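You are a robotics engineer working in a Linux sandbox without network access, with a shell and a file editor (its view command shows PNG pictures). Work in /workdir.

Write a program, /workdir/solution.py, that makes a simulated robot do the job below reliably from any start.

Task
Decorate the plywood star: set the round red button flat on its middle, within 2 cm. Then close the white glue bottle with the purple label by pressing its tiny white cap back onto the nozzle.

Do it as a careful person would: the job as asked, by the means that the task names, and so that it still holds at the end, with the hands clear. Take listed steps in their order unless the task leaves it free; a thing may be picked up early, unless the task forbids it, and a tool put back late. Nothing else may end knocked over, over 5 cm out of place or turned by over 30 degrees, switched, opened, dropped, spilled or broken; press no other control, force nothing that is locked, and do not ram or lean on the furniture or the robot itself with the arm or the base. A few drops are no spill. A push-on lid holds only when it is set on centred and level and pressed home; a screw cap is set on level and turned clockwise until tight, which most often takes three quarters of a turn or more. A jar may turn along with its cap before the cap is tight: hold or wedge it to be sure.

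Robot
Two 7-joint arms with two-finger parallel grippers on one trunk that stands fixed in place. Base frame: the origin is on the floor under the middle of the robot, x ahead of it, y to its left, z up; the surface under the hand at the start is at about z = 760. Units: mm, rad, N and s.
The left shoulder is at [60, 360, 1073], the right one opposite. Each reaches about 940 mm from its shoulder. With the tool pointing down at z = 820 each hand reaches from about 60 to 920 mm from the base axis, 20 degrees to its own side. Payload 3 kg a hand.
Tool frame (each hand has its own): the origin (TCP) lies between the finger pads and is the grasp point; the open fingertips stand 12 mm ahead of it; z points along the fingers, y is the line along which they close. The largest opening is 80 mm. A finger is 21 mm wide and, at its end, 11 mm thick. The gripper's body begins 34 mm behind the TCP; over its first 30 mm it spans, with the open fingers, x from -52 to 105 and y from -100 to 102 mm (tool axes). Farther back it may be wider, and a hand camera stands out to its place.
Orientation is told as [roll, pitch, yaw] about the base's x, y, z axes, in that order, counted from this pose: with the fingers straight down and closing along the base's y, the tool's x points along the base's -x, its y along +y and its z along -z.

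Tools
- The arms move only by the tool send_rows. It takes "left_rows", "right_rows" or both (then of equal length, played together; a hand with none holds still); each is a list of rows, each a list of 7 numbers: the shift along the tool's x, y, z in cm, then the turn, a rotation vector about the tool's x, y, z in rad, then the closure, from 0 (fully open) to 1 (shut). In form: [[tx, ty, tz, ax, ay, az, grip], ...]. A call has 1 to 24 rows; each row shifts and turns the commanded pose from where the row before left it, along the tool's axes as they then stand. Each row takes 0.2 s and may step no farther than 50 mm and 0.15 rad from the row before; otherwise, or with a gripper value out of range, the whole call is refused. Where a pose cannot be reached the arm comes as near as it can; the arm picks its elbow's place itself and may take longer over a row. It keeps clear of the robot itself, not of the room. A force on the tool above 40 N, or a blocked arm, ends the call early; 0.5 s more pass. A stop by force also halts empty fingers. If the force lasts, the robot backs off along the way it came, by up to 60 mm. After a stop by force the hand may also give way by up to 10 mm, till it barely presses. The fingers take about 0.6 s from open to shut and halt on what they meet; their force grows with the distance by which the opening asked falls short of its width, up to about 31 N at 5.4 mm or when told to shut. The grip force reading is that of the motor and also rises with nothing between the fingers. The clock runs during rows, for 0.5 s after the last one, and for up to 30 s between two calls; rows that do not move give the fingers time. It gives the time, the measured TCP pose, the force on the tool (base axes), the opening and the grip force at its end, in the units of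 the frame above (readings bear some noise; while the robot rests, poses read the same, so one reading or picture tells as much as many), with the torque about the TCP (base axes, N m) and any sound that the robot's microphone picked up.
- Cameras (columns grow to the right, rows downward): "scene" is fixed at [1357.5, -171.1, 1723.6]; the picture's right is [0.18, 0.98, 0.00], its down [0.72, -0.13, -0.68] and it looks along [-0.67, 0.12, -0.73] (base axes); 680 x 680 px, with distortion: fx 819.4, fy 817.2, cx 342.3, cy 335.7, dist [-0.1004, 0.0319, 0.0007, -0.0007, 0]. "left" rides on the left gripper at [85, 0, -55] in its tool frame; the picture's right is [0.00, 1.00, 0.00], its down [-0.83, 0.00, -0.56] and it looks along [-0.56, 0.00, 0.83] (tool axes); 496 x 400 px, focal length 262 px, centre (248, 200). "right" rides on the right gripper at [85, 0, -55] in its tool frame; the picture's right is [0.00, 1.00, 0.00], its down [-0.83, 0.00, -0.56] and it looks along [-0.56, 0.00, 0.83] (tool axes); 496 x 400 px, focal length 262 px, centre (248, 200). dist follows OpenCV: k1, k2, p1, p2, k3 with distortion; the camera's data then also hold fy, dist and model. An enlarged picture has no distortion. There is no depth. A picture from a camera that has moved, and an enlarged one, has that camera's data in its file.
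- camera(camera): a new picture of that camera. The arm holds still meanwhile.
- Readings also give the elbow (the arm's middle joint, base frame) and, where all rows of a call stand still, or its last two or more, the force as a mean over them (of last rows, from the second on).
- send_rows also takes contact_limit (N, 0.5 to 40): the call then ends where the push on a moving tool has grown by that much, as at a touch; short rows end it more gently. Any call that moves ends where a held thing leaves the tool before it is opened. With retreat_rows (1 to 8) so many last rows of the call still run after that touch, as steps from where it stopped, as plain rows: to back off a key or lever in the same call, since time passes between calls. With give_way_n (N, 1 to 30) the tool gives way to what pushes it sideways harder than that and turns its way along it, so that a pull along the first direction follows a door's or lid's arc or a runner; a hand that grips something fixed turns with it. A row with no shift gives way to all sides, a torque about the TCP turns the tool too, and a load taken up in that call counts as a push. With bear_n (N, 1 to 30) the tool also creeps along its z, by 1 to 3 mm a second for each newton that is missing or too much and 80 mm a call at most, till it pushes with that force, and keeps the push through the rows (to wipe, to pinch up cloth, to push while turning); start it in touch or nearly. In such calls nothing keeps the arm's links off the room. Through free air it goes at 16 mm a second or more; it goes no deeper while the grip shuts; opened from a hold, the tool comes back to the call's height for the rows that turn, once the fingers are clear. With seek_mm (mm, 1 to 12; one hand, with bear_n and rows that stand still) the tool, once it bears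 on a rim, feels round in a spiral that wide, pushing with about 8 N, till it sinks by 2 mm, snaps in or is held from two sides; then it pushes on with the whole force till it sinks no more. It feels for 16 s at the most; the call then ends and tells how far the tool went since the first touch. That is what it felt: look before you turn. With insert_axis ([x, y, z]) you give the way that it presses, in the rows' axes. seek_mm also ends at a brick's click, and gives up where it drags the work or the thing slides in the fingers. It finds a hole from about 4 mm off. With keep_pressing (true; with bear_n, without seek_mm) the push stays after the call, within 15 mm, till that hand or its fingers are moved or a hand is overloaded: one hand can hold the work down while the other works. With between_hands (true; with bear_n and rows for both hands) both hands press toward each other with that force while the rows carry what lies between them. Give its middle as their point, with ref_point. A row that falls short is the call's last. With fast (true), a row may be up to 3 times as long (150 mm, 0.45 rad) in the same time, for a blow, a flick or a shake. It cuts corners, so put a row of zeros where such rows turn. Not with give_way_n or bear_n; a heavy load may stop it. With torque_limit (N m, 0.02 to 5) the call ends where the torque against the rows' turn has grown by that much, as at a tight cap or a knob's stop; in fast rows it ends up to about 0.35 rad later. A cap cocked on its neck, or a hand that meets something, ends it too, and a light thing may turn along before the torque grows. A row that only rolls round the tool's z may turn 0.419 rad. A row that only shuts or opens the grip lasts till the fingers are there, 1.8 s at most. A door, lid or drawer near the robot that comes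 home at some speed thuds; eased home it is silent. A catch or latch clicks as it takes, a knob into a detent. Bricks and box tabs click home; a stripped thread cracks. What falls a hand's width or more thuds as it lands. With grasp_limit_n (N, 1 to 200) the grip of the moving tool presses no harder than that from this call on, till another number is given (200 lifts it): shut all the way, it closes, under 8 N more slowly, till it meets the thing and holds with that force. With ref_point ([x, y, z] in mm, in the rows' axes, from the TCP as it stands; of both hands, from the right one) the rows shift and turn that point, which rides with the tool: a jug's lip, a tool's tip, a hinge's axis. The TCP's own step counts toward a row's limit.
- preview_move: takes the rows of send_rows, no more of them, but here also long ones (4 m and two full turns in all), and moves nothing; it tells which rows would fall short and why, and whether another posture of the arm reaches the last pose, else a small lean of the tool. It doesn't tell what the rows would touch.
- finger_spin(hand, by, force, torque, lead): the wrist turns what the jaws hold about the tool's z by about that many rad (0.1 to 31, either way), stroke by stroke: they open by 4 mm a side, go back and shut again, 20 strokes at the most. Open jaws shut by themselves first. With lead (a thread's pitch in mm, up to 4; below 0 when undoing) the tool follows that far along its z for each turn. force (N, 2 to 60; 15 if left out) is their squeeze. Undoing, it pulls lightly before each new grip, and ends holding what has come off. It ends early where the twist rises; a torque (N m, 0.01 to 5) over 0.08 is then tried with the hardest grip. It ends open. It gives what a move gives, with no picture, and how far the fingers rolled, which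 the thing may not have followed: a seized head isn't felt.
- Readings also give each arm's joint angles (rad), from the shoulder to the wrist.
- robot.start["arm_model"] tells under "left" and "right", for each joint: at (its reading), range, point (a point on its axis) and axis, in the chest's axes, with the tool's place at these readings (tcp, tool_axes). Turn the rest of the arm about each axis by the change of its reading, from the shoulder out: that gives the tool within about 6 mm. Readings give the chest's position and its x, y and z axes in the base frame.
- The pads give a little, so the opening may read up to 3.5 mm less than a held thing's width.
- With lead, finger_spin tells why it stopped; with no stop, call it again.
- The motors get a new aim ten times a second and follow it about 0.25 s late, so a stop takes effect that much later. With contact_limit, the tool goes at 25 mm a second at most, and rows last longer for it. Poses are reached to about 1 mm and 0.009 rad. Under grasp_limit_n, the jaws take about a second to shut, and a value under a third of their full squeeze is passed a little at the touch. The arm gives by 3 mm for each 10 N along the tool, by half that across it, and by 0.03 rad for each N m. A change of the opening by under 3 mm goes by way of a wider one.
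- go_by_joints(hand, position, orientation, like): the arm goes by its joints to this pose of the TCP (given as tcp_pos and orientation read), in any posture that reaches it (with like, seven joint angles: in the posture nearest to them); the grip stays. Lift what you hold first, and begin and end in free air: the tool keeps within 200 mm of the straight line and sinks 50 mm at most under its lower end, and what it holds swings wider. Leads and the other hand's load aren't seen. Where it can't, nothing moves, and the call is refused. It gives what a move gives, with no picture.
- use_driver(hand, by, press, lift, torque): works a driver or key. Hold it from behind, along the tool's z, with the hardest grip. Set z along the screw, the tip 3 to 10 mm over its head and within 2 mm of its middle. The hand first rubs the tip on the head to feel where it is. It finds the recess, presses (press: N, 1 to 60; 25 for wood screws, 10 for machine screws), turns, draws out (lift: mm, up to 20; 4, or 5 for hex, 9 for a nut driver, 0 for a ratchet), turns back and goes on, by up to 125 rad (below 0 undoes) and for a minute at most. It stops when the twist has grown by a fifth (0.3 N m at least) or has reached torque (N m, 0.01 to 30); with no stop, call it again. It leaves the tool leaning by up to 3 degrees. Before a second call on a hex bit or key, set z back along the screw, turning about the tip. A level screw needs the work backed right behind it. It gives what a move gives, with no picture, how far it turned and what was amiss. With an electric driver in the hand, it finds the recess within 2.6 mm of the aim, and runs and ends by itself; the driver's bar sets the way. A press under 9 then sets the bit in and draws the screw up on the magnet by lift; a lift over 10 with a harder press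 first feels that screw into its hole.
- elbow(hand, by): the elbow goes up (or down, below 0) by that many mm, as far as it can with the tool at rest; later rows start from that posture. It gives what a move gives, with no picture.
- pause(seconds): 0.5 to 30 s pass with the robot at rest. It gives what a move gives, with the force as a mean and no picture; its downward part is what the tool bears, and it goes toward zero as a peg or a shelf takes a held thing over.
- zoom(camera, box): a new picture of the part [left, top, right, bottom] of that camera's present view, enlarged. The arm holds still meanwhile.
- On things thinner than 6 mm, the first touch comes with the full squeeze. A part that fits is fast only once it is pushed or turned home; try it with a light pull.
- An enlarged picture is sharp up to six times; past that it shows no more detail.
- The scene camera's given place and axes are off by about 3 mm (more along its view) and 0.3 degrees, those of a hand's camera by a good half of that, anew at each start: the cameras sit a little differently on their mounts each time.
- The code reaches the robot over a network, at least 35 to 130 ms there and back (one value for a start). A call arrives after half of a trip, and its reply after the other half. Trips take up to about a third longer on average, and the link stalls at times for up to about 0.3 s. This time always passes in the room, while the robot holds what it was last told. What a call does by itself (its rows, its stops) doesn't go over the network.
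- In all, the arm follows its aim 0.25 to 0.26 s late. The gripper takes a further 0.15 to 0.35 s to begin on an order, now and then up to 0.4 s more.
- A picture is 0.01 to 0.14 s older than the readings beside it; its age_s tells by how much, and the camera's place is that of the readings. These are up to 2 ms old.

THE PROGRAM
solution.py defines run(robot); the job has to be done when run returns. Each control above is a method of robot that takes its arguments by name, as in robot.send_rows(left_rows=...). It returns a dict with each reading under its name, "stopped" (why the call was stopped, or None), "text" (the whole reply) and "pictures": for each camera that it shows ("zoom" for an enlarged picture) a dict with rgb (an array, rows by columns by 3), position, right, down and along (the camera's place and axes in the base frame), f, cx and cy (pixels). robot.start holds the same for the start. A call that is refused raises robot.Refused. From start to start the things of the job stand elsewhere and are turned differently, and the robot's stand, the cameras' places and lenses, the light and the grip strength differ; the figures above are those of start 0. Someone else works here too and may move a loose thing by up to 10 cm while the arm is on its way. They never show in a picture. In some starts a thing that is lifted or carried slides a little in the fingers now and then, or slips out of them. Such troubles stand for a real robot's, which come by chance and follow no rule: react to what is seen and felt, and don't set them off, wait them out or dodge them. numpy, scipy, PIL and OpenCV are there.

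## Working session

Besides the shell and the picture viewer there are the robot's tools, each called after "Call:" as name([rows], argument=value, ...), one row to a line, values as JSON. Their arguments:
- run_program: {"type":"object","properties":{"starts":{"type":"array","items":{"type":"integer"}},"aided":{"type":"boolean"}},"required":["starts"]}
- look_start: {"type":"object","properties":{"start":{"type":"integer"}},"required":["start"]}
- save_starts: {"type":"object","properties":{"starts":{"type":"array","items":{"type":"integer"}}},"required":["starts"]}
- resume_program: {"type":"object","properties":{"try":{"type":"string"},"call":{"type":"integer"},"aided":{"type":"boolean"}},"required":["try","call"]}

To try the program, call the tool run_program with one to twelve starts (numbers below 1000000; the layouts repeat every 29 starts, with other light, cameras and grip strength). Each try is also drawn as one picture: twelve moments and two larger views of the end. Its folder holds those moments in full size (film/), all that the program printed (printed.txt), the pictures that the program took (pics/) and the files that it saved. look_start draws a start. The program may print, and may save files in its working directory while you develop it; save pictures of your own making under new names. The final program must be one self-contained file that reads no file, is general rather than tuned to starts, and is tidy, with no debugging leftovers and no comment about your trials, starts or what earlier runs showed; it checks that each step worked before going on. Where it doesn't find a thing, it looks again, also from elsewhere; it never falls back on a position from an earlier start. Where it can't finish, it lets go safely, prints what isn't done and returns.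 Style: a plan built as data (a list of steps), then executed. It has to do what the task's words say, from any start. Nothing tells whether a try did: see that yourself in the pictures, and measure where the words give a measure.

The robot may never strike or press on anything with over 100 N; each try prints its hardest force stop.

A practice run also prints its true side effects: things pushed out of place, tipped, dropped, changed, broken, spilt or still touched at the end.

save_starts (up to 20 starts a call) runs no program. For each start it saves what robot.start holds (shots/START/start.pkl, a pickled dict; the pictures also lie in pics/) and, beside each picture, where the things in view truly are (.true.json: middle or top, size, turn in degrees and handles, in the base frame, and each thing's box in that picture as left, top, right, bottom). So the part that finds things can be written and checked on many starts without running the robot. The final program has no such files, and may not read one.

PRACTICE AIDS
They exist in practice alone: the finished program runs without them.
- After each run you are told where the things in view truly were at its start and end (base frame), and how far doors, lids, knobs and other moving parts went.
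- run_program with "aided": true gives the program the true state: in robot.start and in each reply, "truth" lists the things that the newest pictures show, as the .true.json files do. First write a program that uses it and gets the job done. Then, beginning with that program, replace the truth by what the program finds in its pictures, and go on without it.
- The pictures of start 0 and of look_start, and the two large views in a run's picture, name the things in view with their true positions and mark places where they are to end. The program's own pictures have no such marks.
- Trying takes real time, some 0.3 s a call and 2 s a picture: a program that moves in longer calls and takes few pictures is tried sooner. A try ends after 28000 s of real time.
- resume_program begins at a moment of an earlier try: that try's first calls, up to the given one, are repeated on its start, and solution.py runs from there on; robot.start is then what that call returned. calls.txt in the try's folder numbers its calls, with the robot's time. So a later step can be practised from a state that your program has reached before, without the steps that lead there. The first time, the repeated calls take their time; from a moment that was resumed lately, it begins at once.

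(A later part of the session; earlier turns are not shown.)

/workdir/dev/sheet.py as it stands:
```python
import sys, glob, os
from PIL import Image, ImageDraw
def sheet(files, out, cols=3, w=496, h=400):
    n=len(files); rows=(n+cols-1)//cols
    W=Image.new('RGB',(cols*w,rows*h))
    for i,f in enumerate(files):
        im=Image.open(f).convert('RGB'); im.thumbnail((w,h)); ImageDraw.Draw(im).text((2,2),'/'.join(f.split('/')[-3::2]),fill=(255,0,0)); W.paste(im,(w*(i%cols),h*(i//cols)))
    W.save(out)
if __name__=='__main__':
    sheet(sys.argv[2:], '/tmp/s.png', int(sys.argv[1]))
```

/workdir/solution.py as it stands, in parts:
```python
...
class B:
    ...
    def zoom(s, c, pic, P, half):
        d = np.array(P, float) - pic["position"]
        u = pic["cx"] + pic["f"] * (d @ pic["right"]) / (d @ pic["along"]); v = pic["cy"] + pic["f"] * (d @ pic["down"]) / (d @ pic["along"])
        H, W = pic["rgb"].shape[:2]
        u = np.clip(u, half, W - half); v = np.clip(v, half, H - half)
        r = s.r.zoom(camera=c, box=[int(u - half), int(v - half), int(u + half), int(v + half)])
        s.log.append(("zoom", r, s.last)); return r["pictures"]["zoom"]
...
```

Call:
run_program(starts=[1], aided=true)

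```text
start 1: the program ran to its end; ended at 53 s after 38 calls; force stops 0; side effects: none; picture: runs/009_start1/film.png
truly, at the start (base frame, mm): button middle [660.0, -201.0, 762.0], turned -124.0 degrees; plywood star middle [708.0, -23.0, 763.0], turned -111.0 degrees; glue bottle middle [719.0, 129.0, 823.0], turned 60.0 degrees; stud pot lid middle [572.0, -189.0, 764.0], turned -90.0 degrees; gift tag middle [570.0, -285.0, 761.0], turned -84.0 degrees; embossing folder middle [584.0, -430.0, 822.0], turned to -0.0 degrees (shut 0.0, open 100.0); stud pot middle [522.0, -134.0, 769.0], turned -90.0 degrees; press bed middle [595.0, -430.0, 816.0], slid to 0.0 (shut 0.0, open 172.0); gift tag middle [675.0, -285.0, 761.0], turned -94.0 degrees; press crank middle [680.0, -454.0, 848.0], turned to 0.0 degrees (shut 0.0, open 1080.0); elf right thigh middle [616.0, 279.0, 763.0], turned to 0.0 degrees (shut 0.0, open 40.0); elf right lower leg middle [561.0, 254.0, 763.0], turned to 0.0 degrees (shut 0.0, open 45.0); postal scale tare button middle [751.0, -255.0, 779.0], slid to -0.0 (shut 0.0, open 2.0); cutting mat middle [550.0, 250.0, 761.0], turned -90.0 degrees; elf right forearm middle [698.0, 242.0, 763.0], turned to 0.0 degrees (shut 0.0, open 80.0); elf left thigh middle [595.0, 351.0, 763.0], turned to -0.0 degrees (shut 0.0, open -40.0)
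truly, at the end (base frame, mm): button middle [660.0, -201.0, 762.0], turned -124.0 degrees; plywood star middle [708.0, -23.0, 763.0], turned -111.0 degrees; glue bottle middle [653.0, 103.0, 823.0], turned 59.0 degrees; glue cap middle [653.0, 103.0, 880.0], turned -153.0 degrees; pick-up tool middle [562.0, 91.0, 768.0], turned -20.0 degrees; white card middle [559.0, 106.0, 762.0]; elf right forearm middle [698.0, 242.0, 763.0], turned to 0.0 degrees (shut 0.0, open 80.0); elf right lower leg middle [561.0, 254.0, 763.0], turned to 0.0 degrees (shut 0.0, open 45.0); elf right thigh middle [616.0, 279.0, 763.0], turned to 0.0 degrees (shut 0.0, open 40.0); cutting mat middle [550.0, 250.0, 761.0], turned -90.0 degrees; pick-up tool cap middle [544.0, 40.0, 768.0], turned -20.0 degrees; elf right upper arm middle [731.0, 287.0, 763.0], turned to 0.0 degrees (shut 0.0, open 60.0); tweezers middle [558.0, -14.0, 767.0], turned -35.0 degrees; tweezers leaf middle [558.0, -23.0, 767.0], turned to -0.0 degrees (shut 0.0, open 5.0); elf left thigh middle [595.0, 351.0, 763.0], turned to -0.0 degrees (shut 0.0, open -40.0); elf left lower leg middle [530.0, 349.0, 763.0], turned to -0.0 degrees (shut 0.0, open -45.0)
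truly, parts that move: embossing folder turns from 0 (shut) to 100 (open) degrees: -0 at the start, -0 to -0 on the way, -0 at the end; press bed slides from 0 (shut) to 172 (open) mm: 0 at the start, 0 to 0 on the way, 0 at the end; press crank turns from 0 (shut) to 1080 (open) degrees: 0 at the start, 0 to 0 on the way, 0 at the end; elf right thigh turns from 0 (shut) to 40 (open) degrees: 0 at the start, 0 to 0 on the way, 0 at the end; elf right lower leg turns from 0 (shut) to 45 (open) degrees: 0 at the start, 0 to 0 on the way, 0 at the end; postal scale tare button slides from 0 (shut) to 2 (open) mm: -0 at the start, -0 to -0 on the way, -0 at the end; elf right forearm turns from 0 (shut) to 80 (open) degrees: 0 at the start, 0 to 0 on the way, 0 at the end; elf left thigh turns from 0 (shut) to -40 (open) degrees: -0 at the start, -0 to -0 on the way, -0 at the end
   cap in tool [-0.2  0.2  6.8] -70.0 90 w 8.3 23.4
joints left [638.8 153.  939.8] [-0.251, 0.524, 0.309, 2.121, 1.747, 1.304, 0.475] None
   cap in tool [-0.4  0.4  6.7] -153.0 0 w 8.3 24.1
   cap in tool [-0.3  0.1  6.9] -153.0 0 w 8.3 23.4
['clock: 44.5', 'left_tcp_pos: [651.3, 111.1, 882.1]', 'left_orientation: [1.625, 1.569, -2.825]', 'left_ft_force: [0.4, -0.6, -0.5]', 'left_ft_torque: [0.01, 0.0, 0.0]', 'left_grip_width: 8.3', 'left_grip_force: 23.8', "left joints allow a turn about the tool's z of: [4.014, -1.571]", "stopped in row 13 (left hand): the force on the tool changed by as much as was asked; the commanded pose now lies on the row's line, as far along as the tool got"]
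   cap in tool [-0.1 -0.1  6.3] -153.0 0 w 8.3 23.8
   truth glue bottle [653.0, 104.0, 823.0] 59.0 0 [762.0, 884.0]
   truth glue cap [653.0, 105.0, 882.0] -153.0 0 [876.0, 887.0]
['clock: 46.5', 'left_tcp_pos: [651.6, 110.6, 882.0]', 'left_orientation: [-2.876, 1.566, -1.044]', 'left_ft_force: [0.6, 0.6, 2.5]', 'left_ft_torque: [-0.03, -0.01, 0.01]', 'left_grip_width: 8.3', 'left_grip_force: 24.3', "left joints allow a turn about the tool's z of: [4.014, -1.571]", "stopped in row 6 (left hand): the force on the tool changed by as much as was asked; the commanded pose now lies on the row's line, as far along as the tool got"]
   cap in tool [-1.   0.4  6.7] -153.0 0 w 8.3 24.3
   truth glue bottle [653.0, 104.0, 823.0] 59.0 0 [762.0, 884.0]
   truth glue cap [653.0, 104.0, 881.0] -153.0 0 [876.0, 887.0]
['clock: 50.5', 'left_tcp_pos: [651.2, 110.8, 877.6]', 'left_orientation: [2.36, 1.567, -2.095]', 'left_ft_force: [0.6, -0.1, 3.4]', 'left_ft_torque: [-0.03, 0.0, -0.06]', 'left_grip_width: 8.1', 'left_grip_force: 24.0', "left joints allow a turn about the tool's z of: [4.014, -1.571]", 'heard: snap', "stopped in row 14 (left hand): the force on the tool changed by as much as was asked; the commanded pose now lies on the row's line, as far along as the tool got"]
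   cap in tool [ 3.4 -0.   7. ] -153.0 1 w 8.1 24.0
   truth glue bottle [653.0, 104.0, 824.0] 59.0 0 [762.0, 885.0]
   truth glue cap [653.0, 104.0, 881.0] -153.0 1 [875.0, 886.0]
   cap in tool [ 3.   0.2 48.1] -153.0 0 w 30.2 0.0
   truth glue bottle [653.0, 103.0, 823.0] 59.0 0 [762.0, 884.0]
   truth glue cap [653.0, 103.0, 880.0] -153.0 0 [875.0, 886.0]
```

```bash
cd /workdir; python3 dev/sheet.py 4 $(ls runs/009_start1/pics/*.png | grep -v 000_ | tail -n +2| head -13 | sed '10d')
```

```text
(no output)
```

View /tmp/s.png

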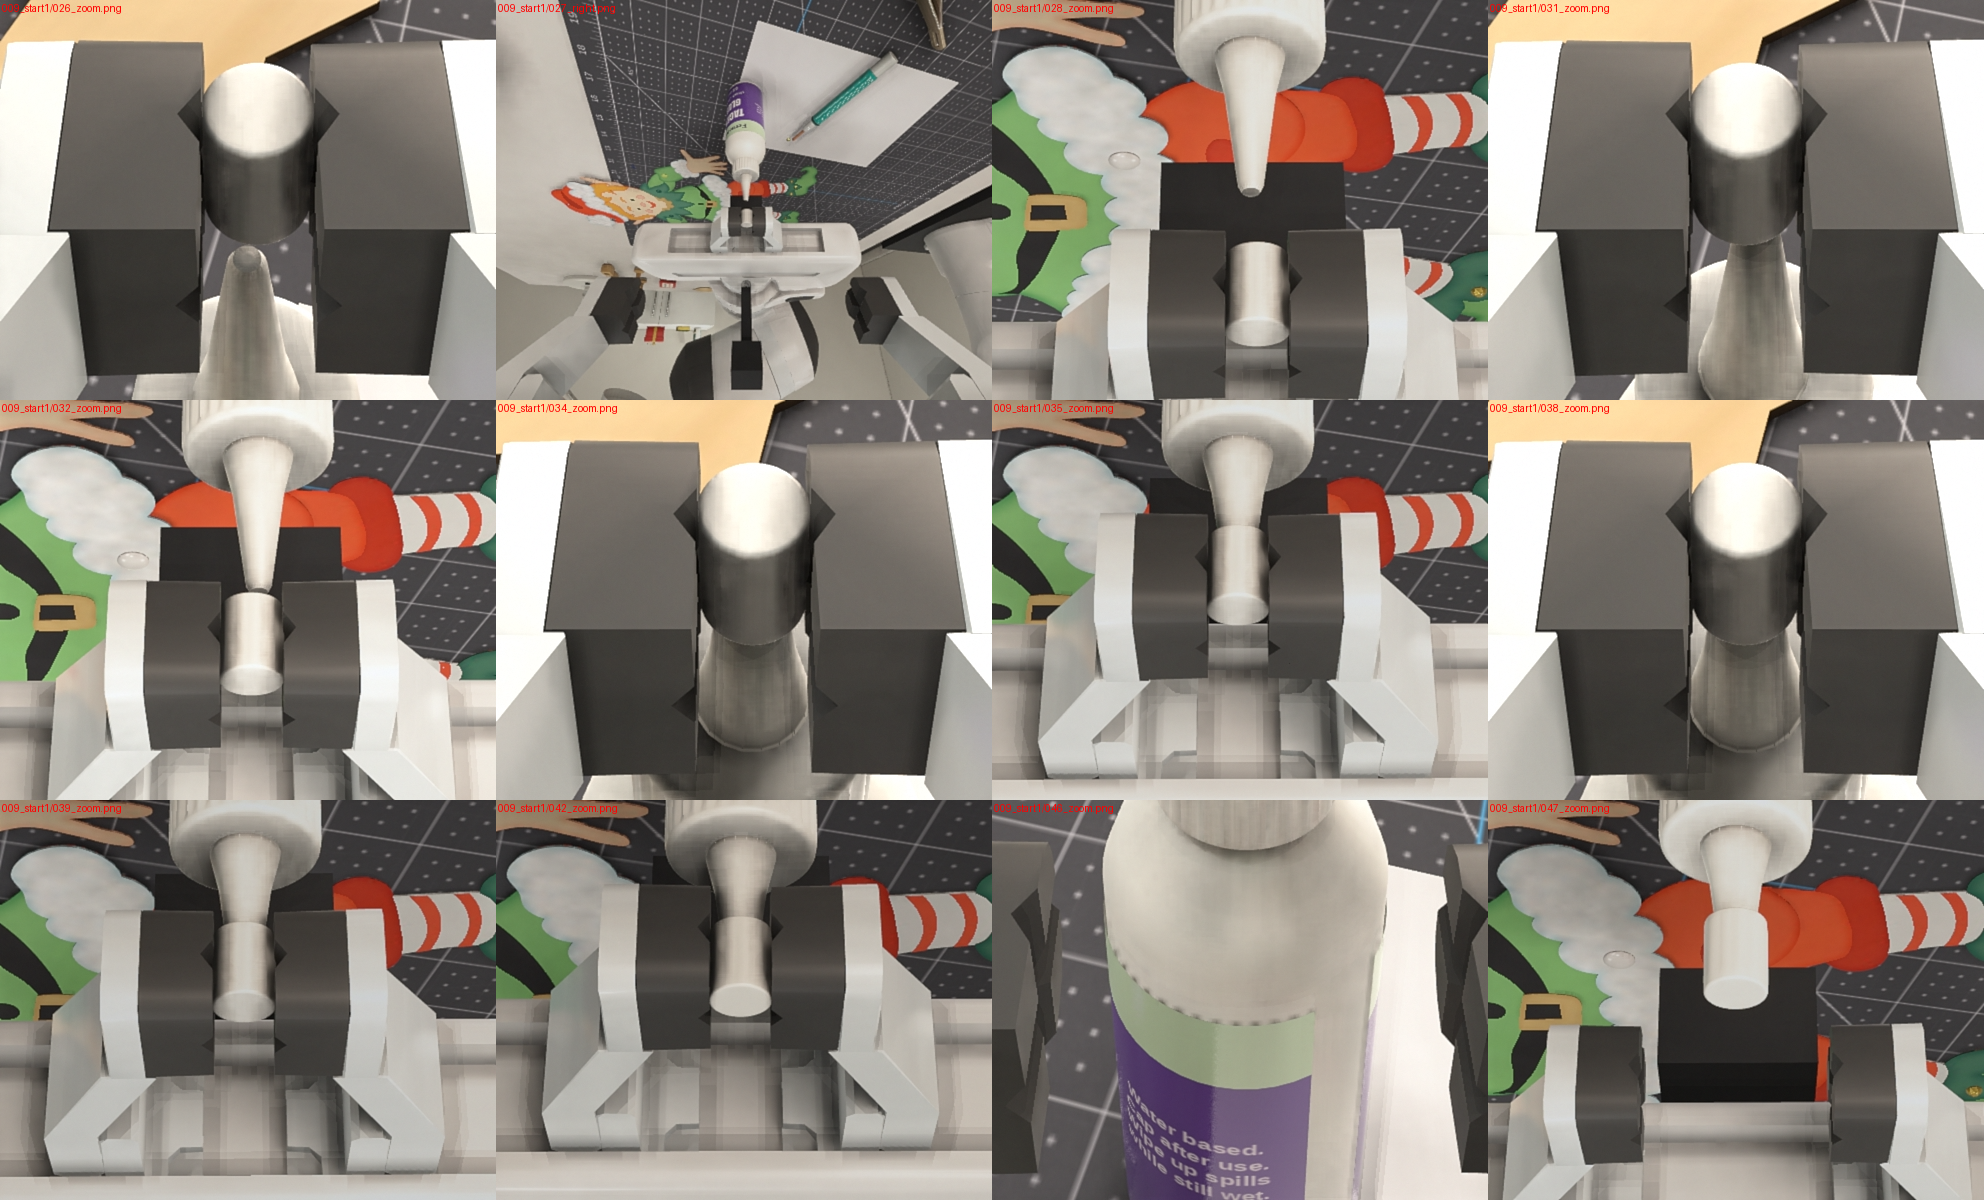

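```bash
cd /workdir && cat > dev/prof.py <<'EOF'
import pickle,numpy as np,cv2,sys
def proj(pic,P):
    d=np.array(P,float)-pic['position']; z=d@pic['along']
    return np.stack([pic['cx']+pic['f']*(d@pic['right'])/z,pic['cy']+pic['f']*(d@pic['down'])/z],-1)
L=pickle.load(open('runs/009_start1/log.pkl','rb'))
L4=pickle.load(open('runs/004_start0/log.pkl','rb'))
def pic(e): return list(e[1]['pictures'].values())[0]
# unwrap the picture onto the vertical plane through the axis that faces the camera
def plane(p,base,lo,hi,half,s):
    v=base-p['position']; v[2]=0; v/=np.linalg.norm(v); a=np.array([-v[1],v[0],0])
    X,Z=np.meshgrid(np.arange(-half,half,1/s),np.arange(hi,lo,-1/s))
    uv=proj(p,base+X[...,None]*a+Z[...,None]*np.array([0,0,1])).astype(np.float32)
    im=cv2.remap(p['rgb'],uv[...,0],uv[...,1],cv2.INTER_CUBIC)
    for z in range(lo,hi,5):
        y=int((hi-z)*s); cv2.line(im,(0,y),(12,y),(255,0,0),1); cv2.putText(im,str(z),(14,y+4),0,0.4,(255,0,0))
    for x in range(-half,half,5): cv2.line(im,(int((x+half)*s),0),(int((x+half)*s),12),(255,0,0),1)
    return im
ims=[plane(pic(L[3]),np.array([652.5,104,762.]),75,135,20,12),plane(pic(L[-1]),np.array([652.5,104,762.]),75,135,20,12),plane(pic(L4[0]),np.array([719,129,762.]),-40,140,30,4),plane(pic(L[2]),np.array([652.5,104,762.]),-40,140,30,4)]
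cv2.imwrite('/tmp/s.png',np.hstack(ims)[...,::-1])
EOF
python3 dev/prof.py
```

```text
(no output)
```

View /tmp/s.png

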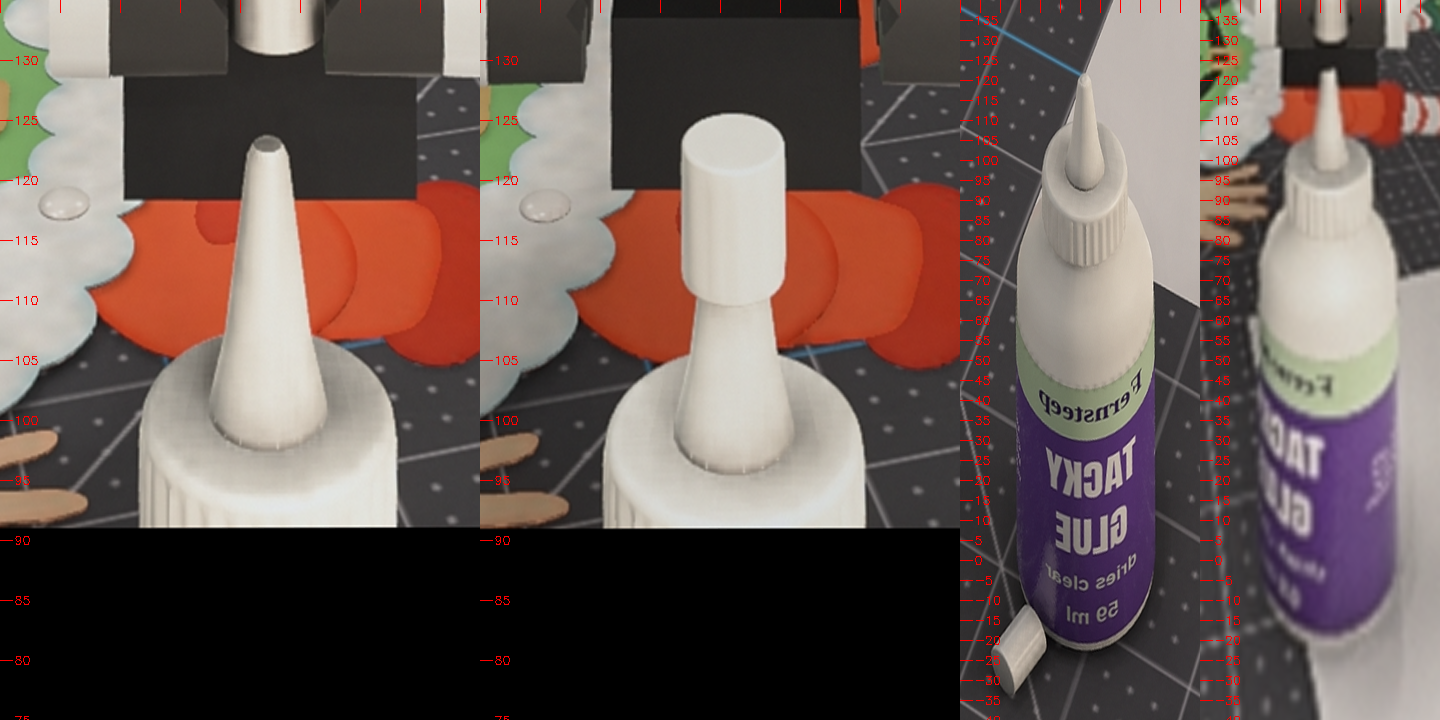

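```bash
cd /workdir && cat > dev/motion.py <<'EOF'
import math
import numpy as np
import cv2
from scipy.spatial.transform import Rotation

TABLE_Z = 760.0
UP = np.array([0.0, 0.0, 1.0])
TOOL_DOWN = np.diag([-1.0, 1.0, -1.0])
CAMERA_IN_TOOL = np.array([85.0, 0.0, -55.0])
SIGHT_IN_TOOL = np.array([-0.563, 0.0, 0.826])


def heading(degrees):
    a = math.radians(degrees)
    return np.array([math.cos(a), math.sin(a), 0.0])


def at_height(point, z):
    return np.array([point[0], point[1], z], float)


def tool_frame(yaw, lean=0.0):
    """Tool axes: turned by yaw about the vertical, fingers swung by lean towards that heading."""
    return Rotation.from_euler("yz", [-lean, yaw], degrees=True).as_matrix() @ TOOL_DOWN


class Arm:
    def __init__(self, robot, name):
        self.robot, self.name = robot, name
        self.reply = robot.start
        self.closure = 0.0
        self.yaw = 0.0
        self._adopt_measured_pose()

    @property
    def position(self):
        return np.array(self.reply[self.name + "_tcp_pos"], float)

    @property
    def axes(self):
        return Rotation.from_euler("xyz", self.reply[self.name + "_orientation"]).as_matrix() @ TOOL_DOWN

    @property
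    def width(self):
        return self.reply[self.name + "_grip_width"]

    def _adopt_measured_pose(self):
        self.aim, self.aim_axes = self.position, self.axes
        yaw = math.degrees(math.atan2(-self.aim_axes[0, 1], self.aim_axes[1, 1]))
        self.yaw += (yaw - self.yaw + 180) % 360 - 180
        self.lean = math.degrees(math.atan2(self.aim_axes[:, 2] @ heading(self.yaw), -self.aim_axes[2, 2]))

    def _send(self, rows, **options):
        rows = [[float(v) for v in row] for row in rows]
        self.reply = self.robot.send_rows(**{self.name + "_rows": rows}, **options)
        return self.reply["stopped"]

    def move(self, goal, yaw=None, lean=None, step=35.0, touch=None):
        goal = np.array(goal, float)
        start, yaw0, lean0 = self.aim, self.yaw, self.lean
        yaw = yaw0 if yaw is None else yaw
        lean = lean0 if lean is None else lean
        count = max(1, math.ceil(np.linalg.norm(goal - start) / step),
                    math.ceil(math.hypot(yaw - yaw0, lean - lean0) / 7.0))
        options = {} if touch is None else {"contact_limit": float(touch)}
        for first in range(0, count, 24):
            rows, begin = [], (self.yaw, self.lean)
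            for i in range(first + 1, min(first + 24, count) + 1):
                share = i / count
                self.yaw, self.lean = yaw0 + share * (yaw - yaw0), lean0 + share * (lean - lean0)
                point, axes = start + share * (goal - start), tool_frame(self.yaw, self.lean)
                turn = Rotation.from_matrix(self.aim_axes.T @ axes).as_rotvec()
                rows.append([*(self.aim_axes.T @ (point - self.aim) / 10), *turn, self.closure])
                self.aim, self.aim_axes = point, axes
            stopped = self._send(rows, **options)
            if stopped and "as much as was asked" in stopped:
                way = (goal - start) / np.linalg.norm(goal - start)
                self.aim = start + way * ((self.position - start) @ way)
                return "touched"
            slant = Rotation.from_matrix(self.aim_axes.T @ self.axes).magnitude()
            if stopped or np.linalg.norm(self.position - self.aim) > 8 or slant > 0.06:
                print("STOP", self.name, stopped, self.position, self.aim.round(), round(slant, 3), self.reply["clock"], self.reply["text"].split("\n")[-1])
                self.yaw = (begin[0] + self.yaw) / 2
                self._adopt_measured_pose()
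                return "lost" if stopped and "left the tool" in stopped else "blocked"
        return "arrived"

    def jaws(self, width, **options):
        self.closure = 1 - width / 80
        self._send([[0, 0, 0, 0, 0, 0, self.closure]], **options)

    def look_at(self, point, yaw, lean, distance):
        axes = tool_frame(yaw, lean)
        return self.move(point - axes @ (distance * SIGHT_IN_TOOL + CAMERA_IN_TOOL), yaw, lean)
EOF
cat > dev/gather.py <<'EOF'
import pickle
LOG = []
TRUTH = {}
def note(r):
    for t in r.get("truth", []): TRUTH[t["name"]] = t
def tp(n): return np.array(TRUTH[n]["centre"], float)
def shot(robot, arms, tag, cam, P=None, half=None):
    if P is None:
        r = robot.camera(camera=cam); pic = r["pictures"][cam]
    else:
        if cam == "scene":
            s = robot.start["pictures"]["scene"]; d = P - s["position"]; d = np.array([d @ s["right"], d @ s["down"], d @ s["along"]]); f, cx, cy, W, H = s["f"], s["cx"], s["cy"], 680, 680
        else:
            a = arms[cam]; d = a.axes.T @ (P - a.position) - CAMERA_IN_TOOL
            d = np.array([d[1], d @ [-0.826, 0, -0.563], d @ SIGHT_IN_TOOL]); s = robot.start["pictures"][cam]; f, cx, cy, W, H = s["f"], s["cx"], s["cy"], 496, 400
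        hh = min(half * f / d[2], H / 2)
        u = np.clip(cx + f * d[0] / d[2], hh, W - hh); v = np.clip(cy + f * d[1] / d[2], hh, H - hh)
        r = robot.zoom(camera=cam, box=[int(u - hh), int(v - hh), int(u + hh), int(v + hh)]); pic = r["pictures"]["zoom"]
    old = dict(TRUTH); note(r)
    for n in ("button", "plywood star", "glue bottle", "glue cap", "stud pot", "stud pot lid", "pen pot", "tweezers", "pick-up tool"):
        if n in old and n in TRUTH and np.abs(np.array(old[n]["centre"]) - TRUTH[n]["centre"]).max() > 5 and tag not in ("carry", "cap_up", "parked", "hover_l", "placed", "star_look"): print("moved", tag, n, old[n]["centre"], TRUTH[n]["centre"], TRUTH[n].get("tilt"))
    LOG.append(dict(tag=tag, cam=cam, pic=pic, truth=dict(TRUTH), pose={k: (a.position, a.axes, a.width) for k, a in arms.items()}))
def intool(a, n): return (a.axes.T @ (tp(n) - a.position)).round(1)
def job(robot):
    L, R = Arm(robot, "left"), Arm(robot, "right"); arms = {"left": L, "right": R}
    S = lambda *a: shot(robot, arms, *a)
    note(robot.start); homeL = L.aim.copy()
    S("scene_bottle", "scene", tp("glue bottle") - [0, 0, 30], 130)
    for p in ([560, -150, 1040], [560, -90, 1040], [620, -150, 1040]):
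        R.move(p, 0, -8); S("survey", "right")
    R.look_at(tp("button"), 0, -15, 230); S("button_look", "right", tp("button"), 70)
    R.jaws(32)
    for k in range(3):
        b = tp("button")
        c = [np.hypot(*(tp(n) - b)[:2]) if n in TRUTH else 999 for n in ("stud pot", "stud pot lid")]
        yaw = 0
        if min(c) < 70:
            d = tp(("stud pot", "stud pot lid")[int(np.argmin(c))]) - b; yaw = (np.degrees(np.arctan2(d[1], d[0])) + 90) % 180 - 90
        R.move(at_height(b, 830), yaw, 0); R.move(at_height(b, 800)); S("button_hover", "right", b, 30)
        if np.linalg.norm(tp("button") - b) > 3: R.move(at_height(b, 860)); S("x", "right"); continue
        R.move(at_height(b, 780), step=10); R.move(at_height(b, 768), step=1.5, touch=3); R.move(R.aim + 0.4 * UP)
        R.jaws(0, grasp_limit_n=12); w = R.width
        res = R.move(at_height(b, 900), step=20); S("carry", "right", R.position - 10 * UP, 25)
        print("button", w, R.width, intool(R, "button"), TRUTH["button"]["tilt"])
        if R.width > 15: break
        R.jaws(32); S("x", "right")
    st = tp("plywood star"); R.move(at_height(st - [40, 0, 0], 930), 0, 0); S("star_look", "right", st, 80); st = tp("plywood star")
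    lean = 12 if np.hypot(st[0] - 60, st[1] + 360) > 780 else 0
    R.move(at_height(st, 910), 65, lean); R.move(at_height(st, 830), step=15); S("star_hover", "right", st, 60)
    R.move(at_height(st, 785), step=10); res = R.move(at_height(st, 770), step=1.5, touch=2)
    print("place", res, R.position, R.width); R.jaws(32); R.move(at_height(st, 830), step=15); S("placed", "right", st, 60)
    print("placed", tp("button"), TRUTH["button"]["tilt"], tp("plywood star"))
    R.move(at_height(st, 930)); R.move([560, -200, 1000], 0, 0)
    bot = tp("glue bottle")
    L.move(at_height(bot + [-30, 60, 0], 1000), -70, 0); S("bottle_far", "left"); bot = tp("glue bottle")
    L.move(at_height(bot, 940), -160, 0); S("bottle_look", "left", bot, 90); S("cap_first", "left", tp("glue cap"), 30)
    L.jaws(45); bot = tp("glue bottle"); L.move(at_height(bot, 905)); S("bottle_hover", "left", bot + 40 * UP, 35)
    bot = tp("glue bottle"); L.move(at_height(bot, 862), step=10); L.jaws(0, grasp_limit_n=15); L.move(L.aim + 4 * UP, step=2)
    new = bot + 72 * heading(200); L.move(at_height(new, 866), step=10); L.move(at_height(new, 858), step=1, touch=2); L.jaws(45)
    L.move(at_height(new, 930), step=15); S("parked", "left")
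    print("parked", tp("glue bottle"), TRUTH["glue bottle"]["tilt"])
    cap = tp("glue cap"); L.move(at_height(cap, 930)); L.jaws(18); L.move(at_height(cap, 810)); S("cap_hover", "left", cap, 22)
    L.move(at_height(cap, 780), step=10); L.move(at_height(cap, 771), step=1, touch=3); L.jaws(0, grasp_limit_n=12)
    L.move(at_height(cap, 790), step=8); S("cap_up", "left", L.position - 6 * UP, 14); print("cap", intool(L, "glue cap"), L.width, L.reply["left_grip_force"])
    tip = at_height(tp("glue bottle"), 884)
    ok = L.move(at_height(cap, 950), step=20) == "arrived" and L.move(at_height(tip + 60 * heading(105), 950), 30, 0) == "arrived" and L.move(L.aim, 65, -20) == "arrived" and L.move(L.aim, 105, -90) == "arrived"
    if not ok or L.width < 5:
        robot.pause(seconds=2); S("lost", "scene", tip - 122 * UP, 150); S("lost", "left"); print("cap lost", TRUTH["glue cap"]); return
    print(L.reply["left_joint angles"])
    L.move(tip + 20 * UP + 7 * heading(105), step=15)
    R.move([560, -150, 1000], 90, 0); R.look_at(tip + 8 * UP, 105, 15, 200)
    S("hover_l", "left", tip + 10 * UP, 18); S("hover_r", "right", tip + 4 * UP, 28); print("cap", intool(L, "glue cap"), TRUTH["glue cap"]["tilt"], L.width)
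    L.move(L.aim + [*(tp("glue bottle") - tp("glue cap"))[:2], 892 - tp("glue cap")[2]], step=5)
    S("near_l", "left", tip + 6 * UP, 18); S("near_r", "right", tip, 28); z0 = L.position[2] - tp("glue cap")[2]
    print("touch", L.move(L.aim - 14 * UP, step=1, touch=2.5), L.position[2] - z0)
    L.jaws(0, grasp_limit_n=25)
    for f in (10, 14, 18, 24):
        L.move(L.aim - 10 * UP, step=0.5, touch=f); heard = [l for l in L.reply["text"].split("\n") if "heard" in l]
        print("press", f, (L.position[2] - z0).round(1), heard, L.reply.get("heard"), L.reply["left_grip_force"])
        if heard: break
    L.jaws(30); L.move(L.aim + 40 * heading(105), step=10); S("capped_r", "right", tip - 5 * UP, 28)
    print("end", tp("glue cap"), TRUTH["glue cap"]["tilt"], tp("glue bottle"))
def run(robot):
    try: job(robot)
    finally: pickle.dump(LOG, open("log.pkl", "wb"))
EOF
cat dev/motion.py dev/gather.py > solution.py
```

```text
(no output)
```

Call:
run_program(starts=[4,5], aided=true)

```text
start 4: the program ran to its end; ended at 95 s after 75 calls; force stops 0; side effects: none; picture: runs/010_start4/film.png
truly, at the start (base frame, mm): button middle [653.0, -143.0, 762.0], turned -36.0 degrees; plywood star middle [679.0, -33.0, 763.0], turned 90.0 degrees; glue bottle middle [719.0, 129.0, 823.0], turned 60.0 degrees; elf right lower leg middle [561.0, 254.0, 763.0], turned to 0.0 degrees (shut 0.0, open 45.0); cutting mat middle [550.0, 250.0, 761.0], turned -90.0 degrees; elf right thigh middle [616.0, 279.0, 763.0], turned to 0.0 degrees (shut 0.0, open 40.0); elf left thigh middle [595.0, 351.0, 763.0], turned to -0.0 degrees (shut 0.0, open -40.0); elf left lower leg middle [530.0, 349.0, 763.0], turned to -0.0 degrees (shut 0.0, open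 -45.0); elf right forearm middle [698.0, 242.0, 763.0], turned to 0.0 degrees (shut 0.0, open 80.0); white card middle [559.0, 106.0, 762.0]; pick-up tool middle [562.0, 91.0, 768.0], turned -20.0 degrees; stud pot lid middle [572.0, -189.0, 764.0], turned -90.0 degrees; elf right upper arm middle [731.0, 287.0, 763.0], turned to 0.0 degrees (shut 0.0, open 60.0); postal scale tare button middle [751.0, -255.0, 779.0], slid to -0.0 (shut 0.0, open 2.0); gift tag middle [675.0, -285.0, 761.0], turned -94.0 degrees; gift tag middle [570.0, -285.0, 761.0], turned -84.0 degrees
truly, at the end (base frame, mm): button middle [679.0, -33.0, 767.0], turned 29.0 degrees; plywood star middle [679.0, -33.0, 763.0], turned 90.0 degrees; glue bottle middle [652.0, 105.0, 823.0], turned 60.0 degrees; glue cap middle [653.0, 105.0, 880.0], turned -168.0 degrees; stud middle [584.0, 152.0, 763.0], turned -80.0 degrees; pick-up tool middle [562.0, 91.0, 768.0], turned -20.0 degrees; white card middle [559.0, 106.0, 762.0]; elf right forearm middle [698.0, 242.0, 763.0], turned to 0.0 degrees (shut 0.0, open 80.0); elf right lower leg middle [561.0, 254.0, 763.0], turned to 0.0 degrees (shut 0.0, open 45.0); elf right thigh middle [616.0, 279.0, 763.0], turned to 0.0 degrees (shut 0.0, open 40.0); cutting mat middle [550.0, 250.0, 761.0], turned -90.0 degrees; pick-up tool cap middle [544.0, 40.0, 768.0], turned -20.0 degrees; elf right upper arm middle [731.0, 287.0, 763.0], turned to 0.0 degrees (shut 0.0, open 60.0); tweezers middle [558.0, -14.0, 767.0], turned -35.0 degrees; tweezers leaf middle [558.0, -23.0, 767.0], turned to -0.0 degrees (shut 0.0, open 5.0); elf left thigh middle [595.0, 351.0, 763.0], turned to -0.0 degrees (shut 0.0, open -40.0)
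truly, parts that move: elf right lower leg turns from 0 (shut) to 45 (open) degrees: 0 at the start, 0 to 0 on the way, 0 at the end; elf right thigh turns from 0 (shut) to 40 (open) degrees: 0 at the start, 0 to 0 on the way, 0 at the end; elf left thigh turns from 0 (shut) to -40 (open) degrees: -0 at the start, -0 to -0 on the way, -0 at the end; elf left lower leg turns from 0 (shut) to -45 (open) degrees: -0 at the start, -0 to -0 on the way, -0 at the end; elf right forearm turns from 0 (shut) to 80 (open) degrees: 0 at the start, 0 to 0 on the way, 0 at the end; elf right upper arm turns from 0 (shut) to 60 (open) degrees: 0 at the start, 0 to 0 on the way, 0 at the end; postal scale tare button slides from 0 (shut) to 2 (open) mm: -0 at the start, -0 to -0 on the way, -0 at the end; tweezers leaf turns from 0 (shut) to 5 (open) degrees: -0 at the start, -0 to -0 on the way, -0 at the end
button 20.8 20.8 [ 0.2 -0.1 10.5] 0
moved star_hover button [641.0, -35.0, 919.0] [679.0, -33.0, 820.0] 0
place touched [679.6 -33.  777.1] 20.8
placed [679. -33. 767.] 0 [679. -33. 763.]
parked [652. 105. 823.] 0
cap [-0.7  0.2  7.4] 8.3 13.8
[-0.157, 0.476, 0.187, 2.145, 1.772, 1.363, 0.49]
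cap [-0.1 -0.4  8.1] 0 8.3
moved near_l glue cap [652.0, 104.0, 902.0] [652.0, 105.0, 892.0] 0
touch touched 881.1
press 10 880.1 ['heard: snap'] snap 13.9
moved capped_r glue cap [652.0, 105.0, 892.0] [653.0, 105.0, 880.0] 0
end [653. 105. 880.] 0 [652. 105. 823.]

start 5: the program ran to its end; ended at 106 s after 76 calls; force stops 0; side effects: none; picture: runs/010_start5/film.png
truly, at the start (base frame, mm): button middle [589.0, -145.0, 762.0], turned -37.0 degrees; plywood star middle [766.0, -43.0, 763.0], turned -100.0 degrees; glue bottle middle [719.0, 129.0, 823.0], turned 60.0 degrees; stud pot middle [522.0, -134.0, 769.0], turned -90.0 degrees; stud pot lid middle [572.0, -189.0, 764.0], turned -90.0 degrees; tweezers leaf middle [558.0, -23.0, 767.0], turned to -0.0 degrees (shut 0.0, open 5.0); elf right lower leg middle [561.0, 254.0, 763.0], turned to 0.0 degrees (shut 0.0, open 45.0); cutting mat middle [550.0, 250.0, 761.0], turned -90.0 degrees; elf right thigh middle [616.0, 279.0, 763.0], turned to 0.0 degrees (shut 0.0, open 40.0); tweezers middle [558.0, -14.0, 767.0], turned -35.0 degrees; gift tag middle [570.0, -285.0, 761.0], turned -84.0 degrees; elf left lower leg middle [530.0, 349.0, 763.0], turned to -0.0 degrees (shut 0.0, open -45.0); elf left thigh middle [595.0, 351.0, 763.0], turned to -0.0 degrees (shut 0.0, open -40.0); pick-up tool cap middle [544.0, 40.0, 768.0], turned -20.0 degrees; gift tag middle [675.0, -285.0, 761.0], turned -94.0 degrees; elf right forearm middle [698.0, 242.0, 763.0], turned to 0.0 degrees (shut 0.0, open 80.0)
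truly, at the end (base frame, mm): button middle [766.0, -43.0, 767.0], turned -41.0 degrees; plywood star middle [766.0, -43.0, 763.0], turned -100.0 degrees; glue bottle middle [653.0, 101.0, 823.0], turned 60.0 degrees; glue cap middle [654.0, 101.0, 880.0], turned -157.0 degrees; stud middle [584.0, 152.0, 763.0], turned -80.0 degrees; pick-up tool middle [562.0, 91.0, 768.0], turned -20.0 degrees; white card middle [559.0, 106.0, 762.0]; elf right forearm middle [698.0, 242.0, 763.0], turned to 0.0 degrees (shut 0.0, open 80.0); elf right lower leg middle [561.0, 254.0, 763.0], turned to 0.0 degrees (shut 0.0, open 45.0); elf right thigh middle [616.0, 279.0, 763.0], turned to 0.0 degrees (shut 0.0, open 40.0); cutting mat middle [550.0, 250.0, 761.0], turned -90.0 degrees; pick-up tool cap middle [544.0, 40.0, 768.0], turned -20.0 degrees; elf right upper arm middle [731.0, 287.0, 763.0], turned to 0.0 degrees (shut 0.0, open 60.0); tweezers middle [558.0, -14.0, 767.0], turned -35.0 degrees; tweezers leaf middle [558.0, -23.0, 767.0], turned to -0.0 degrees (shut 0.0, open 5.0); elf left lower leg middle [530.0, 349.0, 763.0], turned to -0.0 degrees (shut 0.0, open -45.0)
truly, parts that move: tweezers leaf turns from 0 (shut) to 5 (open) degrees: -0 at the start, -0 to -0 on the way, -0 at the end; elf right lower leg turns from 0 (shut) to 45 (open) degrees: 0 at the start, 0 to 0 on the way, 0 at the end; elf right thigh turns from 0 (shut) to 40 (open) degrees: 0 at the start, 0 to 0 on the way, 0 at the end; elf left lower leg turns from 0 (shut) to -45 (open) degrees: -0 at the start, -0 to -0 on the way, -0 at the end; elf left thigh turns from 0 (shut) to -40 (open) degrees: -0 at the start, -0 to -0 on the way, -0 at the end; elf right forearm turns from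 0 (shut) to 80 (open) degrees: 0 at the start, 0 to 0 on the way, 0 at the end; postal scale tare button slides from 0 (shut) to 2 (open) mm: -0 at the start, -0 to -0 on the way, -0 at the end; dial turns from 0 (shut) to 355 (open) degrees: 0 at the start, 0 to 0 on the way, 0 at the end
button 20.7 20.7 [ 0.1 -0.3  9.6] 0
moved star_hover button [725.0, -44.0, 921.0] [766.0, -43.0, 820.0] 0
place touched [765.6 -43.  777. ] 20.7
placed [766. -43. 767.] 0 [766. -43. 763.]
parked [651. 104. 823.] 0
cap [0.4 0.3 7.2] 8.0 23.3
[-0.138, 0.473, 0.168, 2.145, 1.773, 1.368, 0.501]
cap [-0.3  0.3  6.9] 0 8.0
moved near_l glue cap [650.0, 105.0, 904.0] [651.0, 103.0, 892.0] 0
touch touched 880.7
press 10 881.3 [] None 23.6
press 14 879.8 ['heard: snap'] snap 23.9
moved capped_r glue cap [651.0, 103.0, 892.0] [654.0, 101.0, 880.0] 0
end [654. 101. 880.] 0 [653. 101. 823.]
```

```bash
cd /workdir && sed -i 's/"placed", "star_look"))/"placed", "star_look", "star_hover", "near_l", "capped_r"))/; s/"placed", "star_look"):/"placed", "star_look", "star_hover", "near_l", "capped_r"):/' dev/gather.py && cat dev/motion.py dev/gather.py > solution.py
```

```text
(no output)
```

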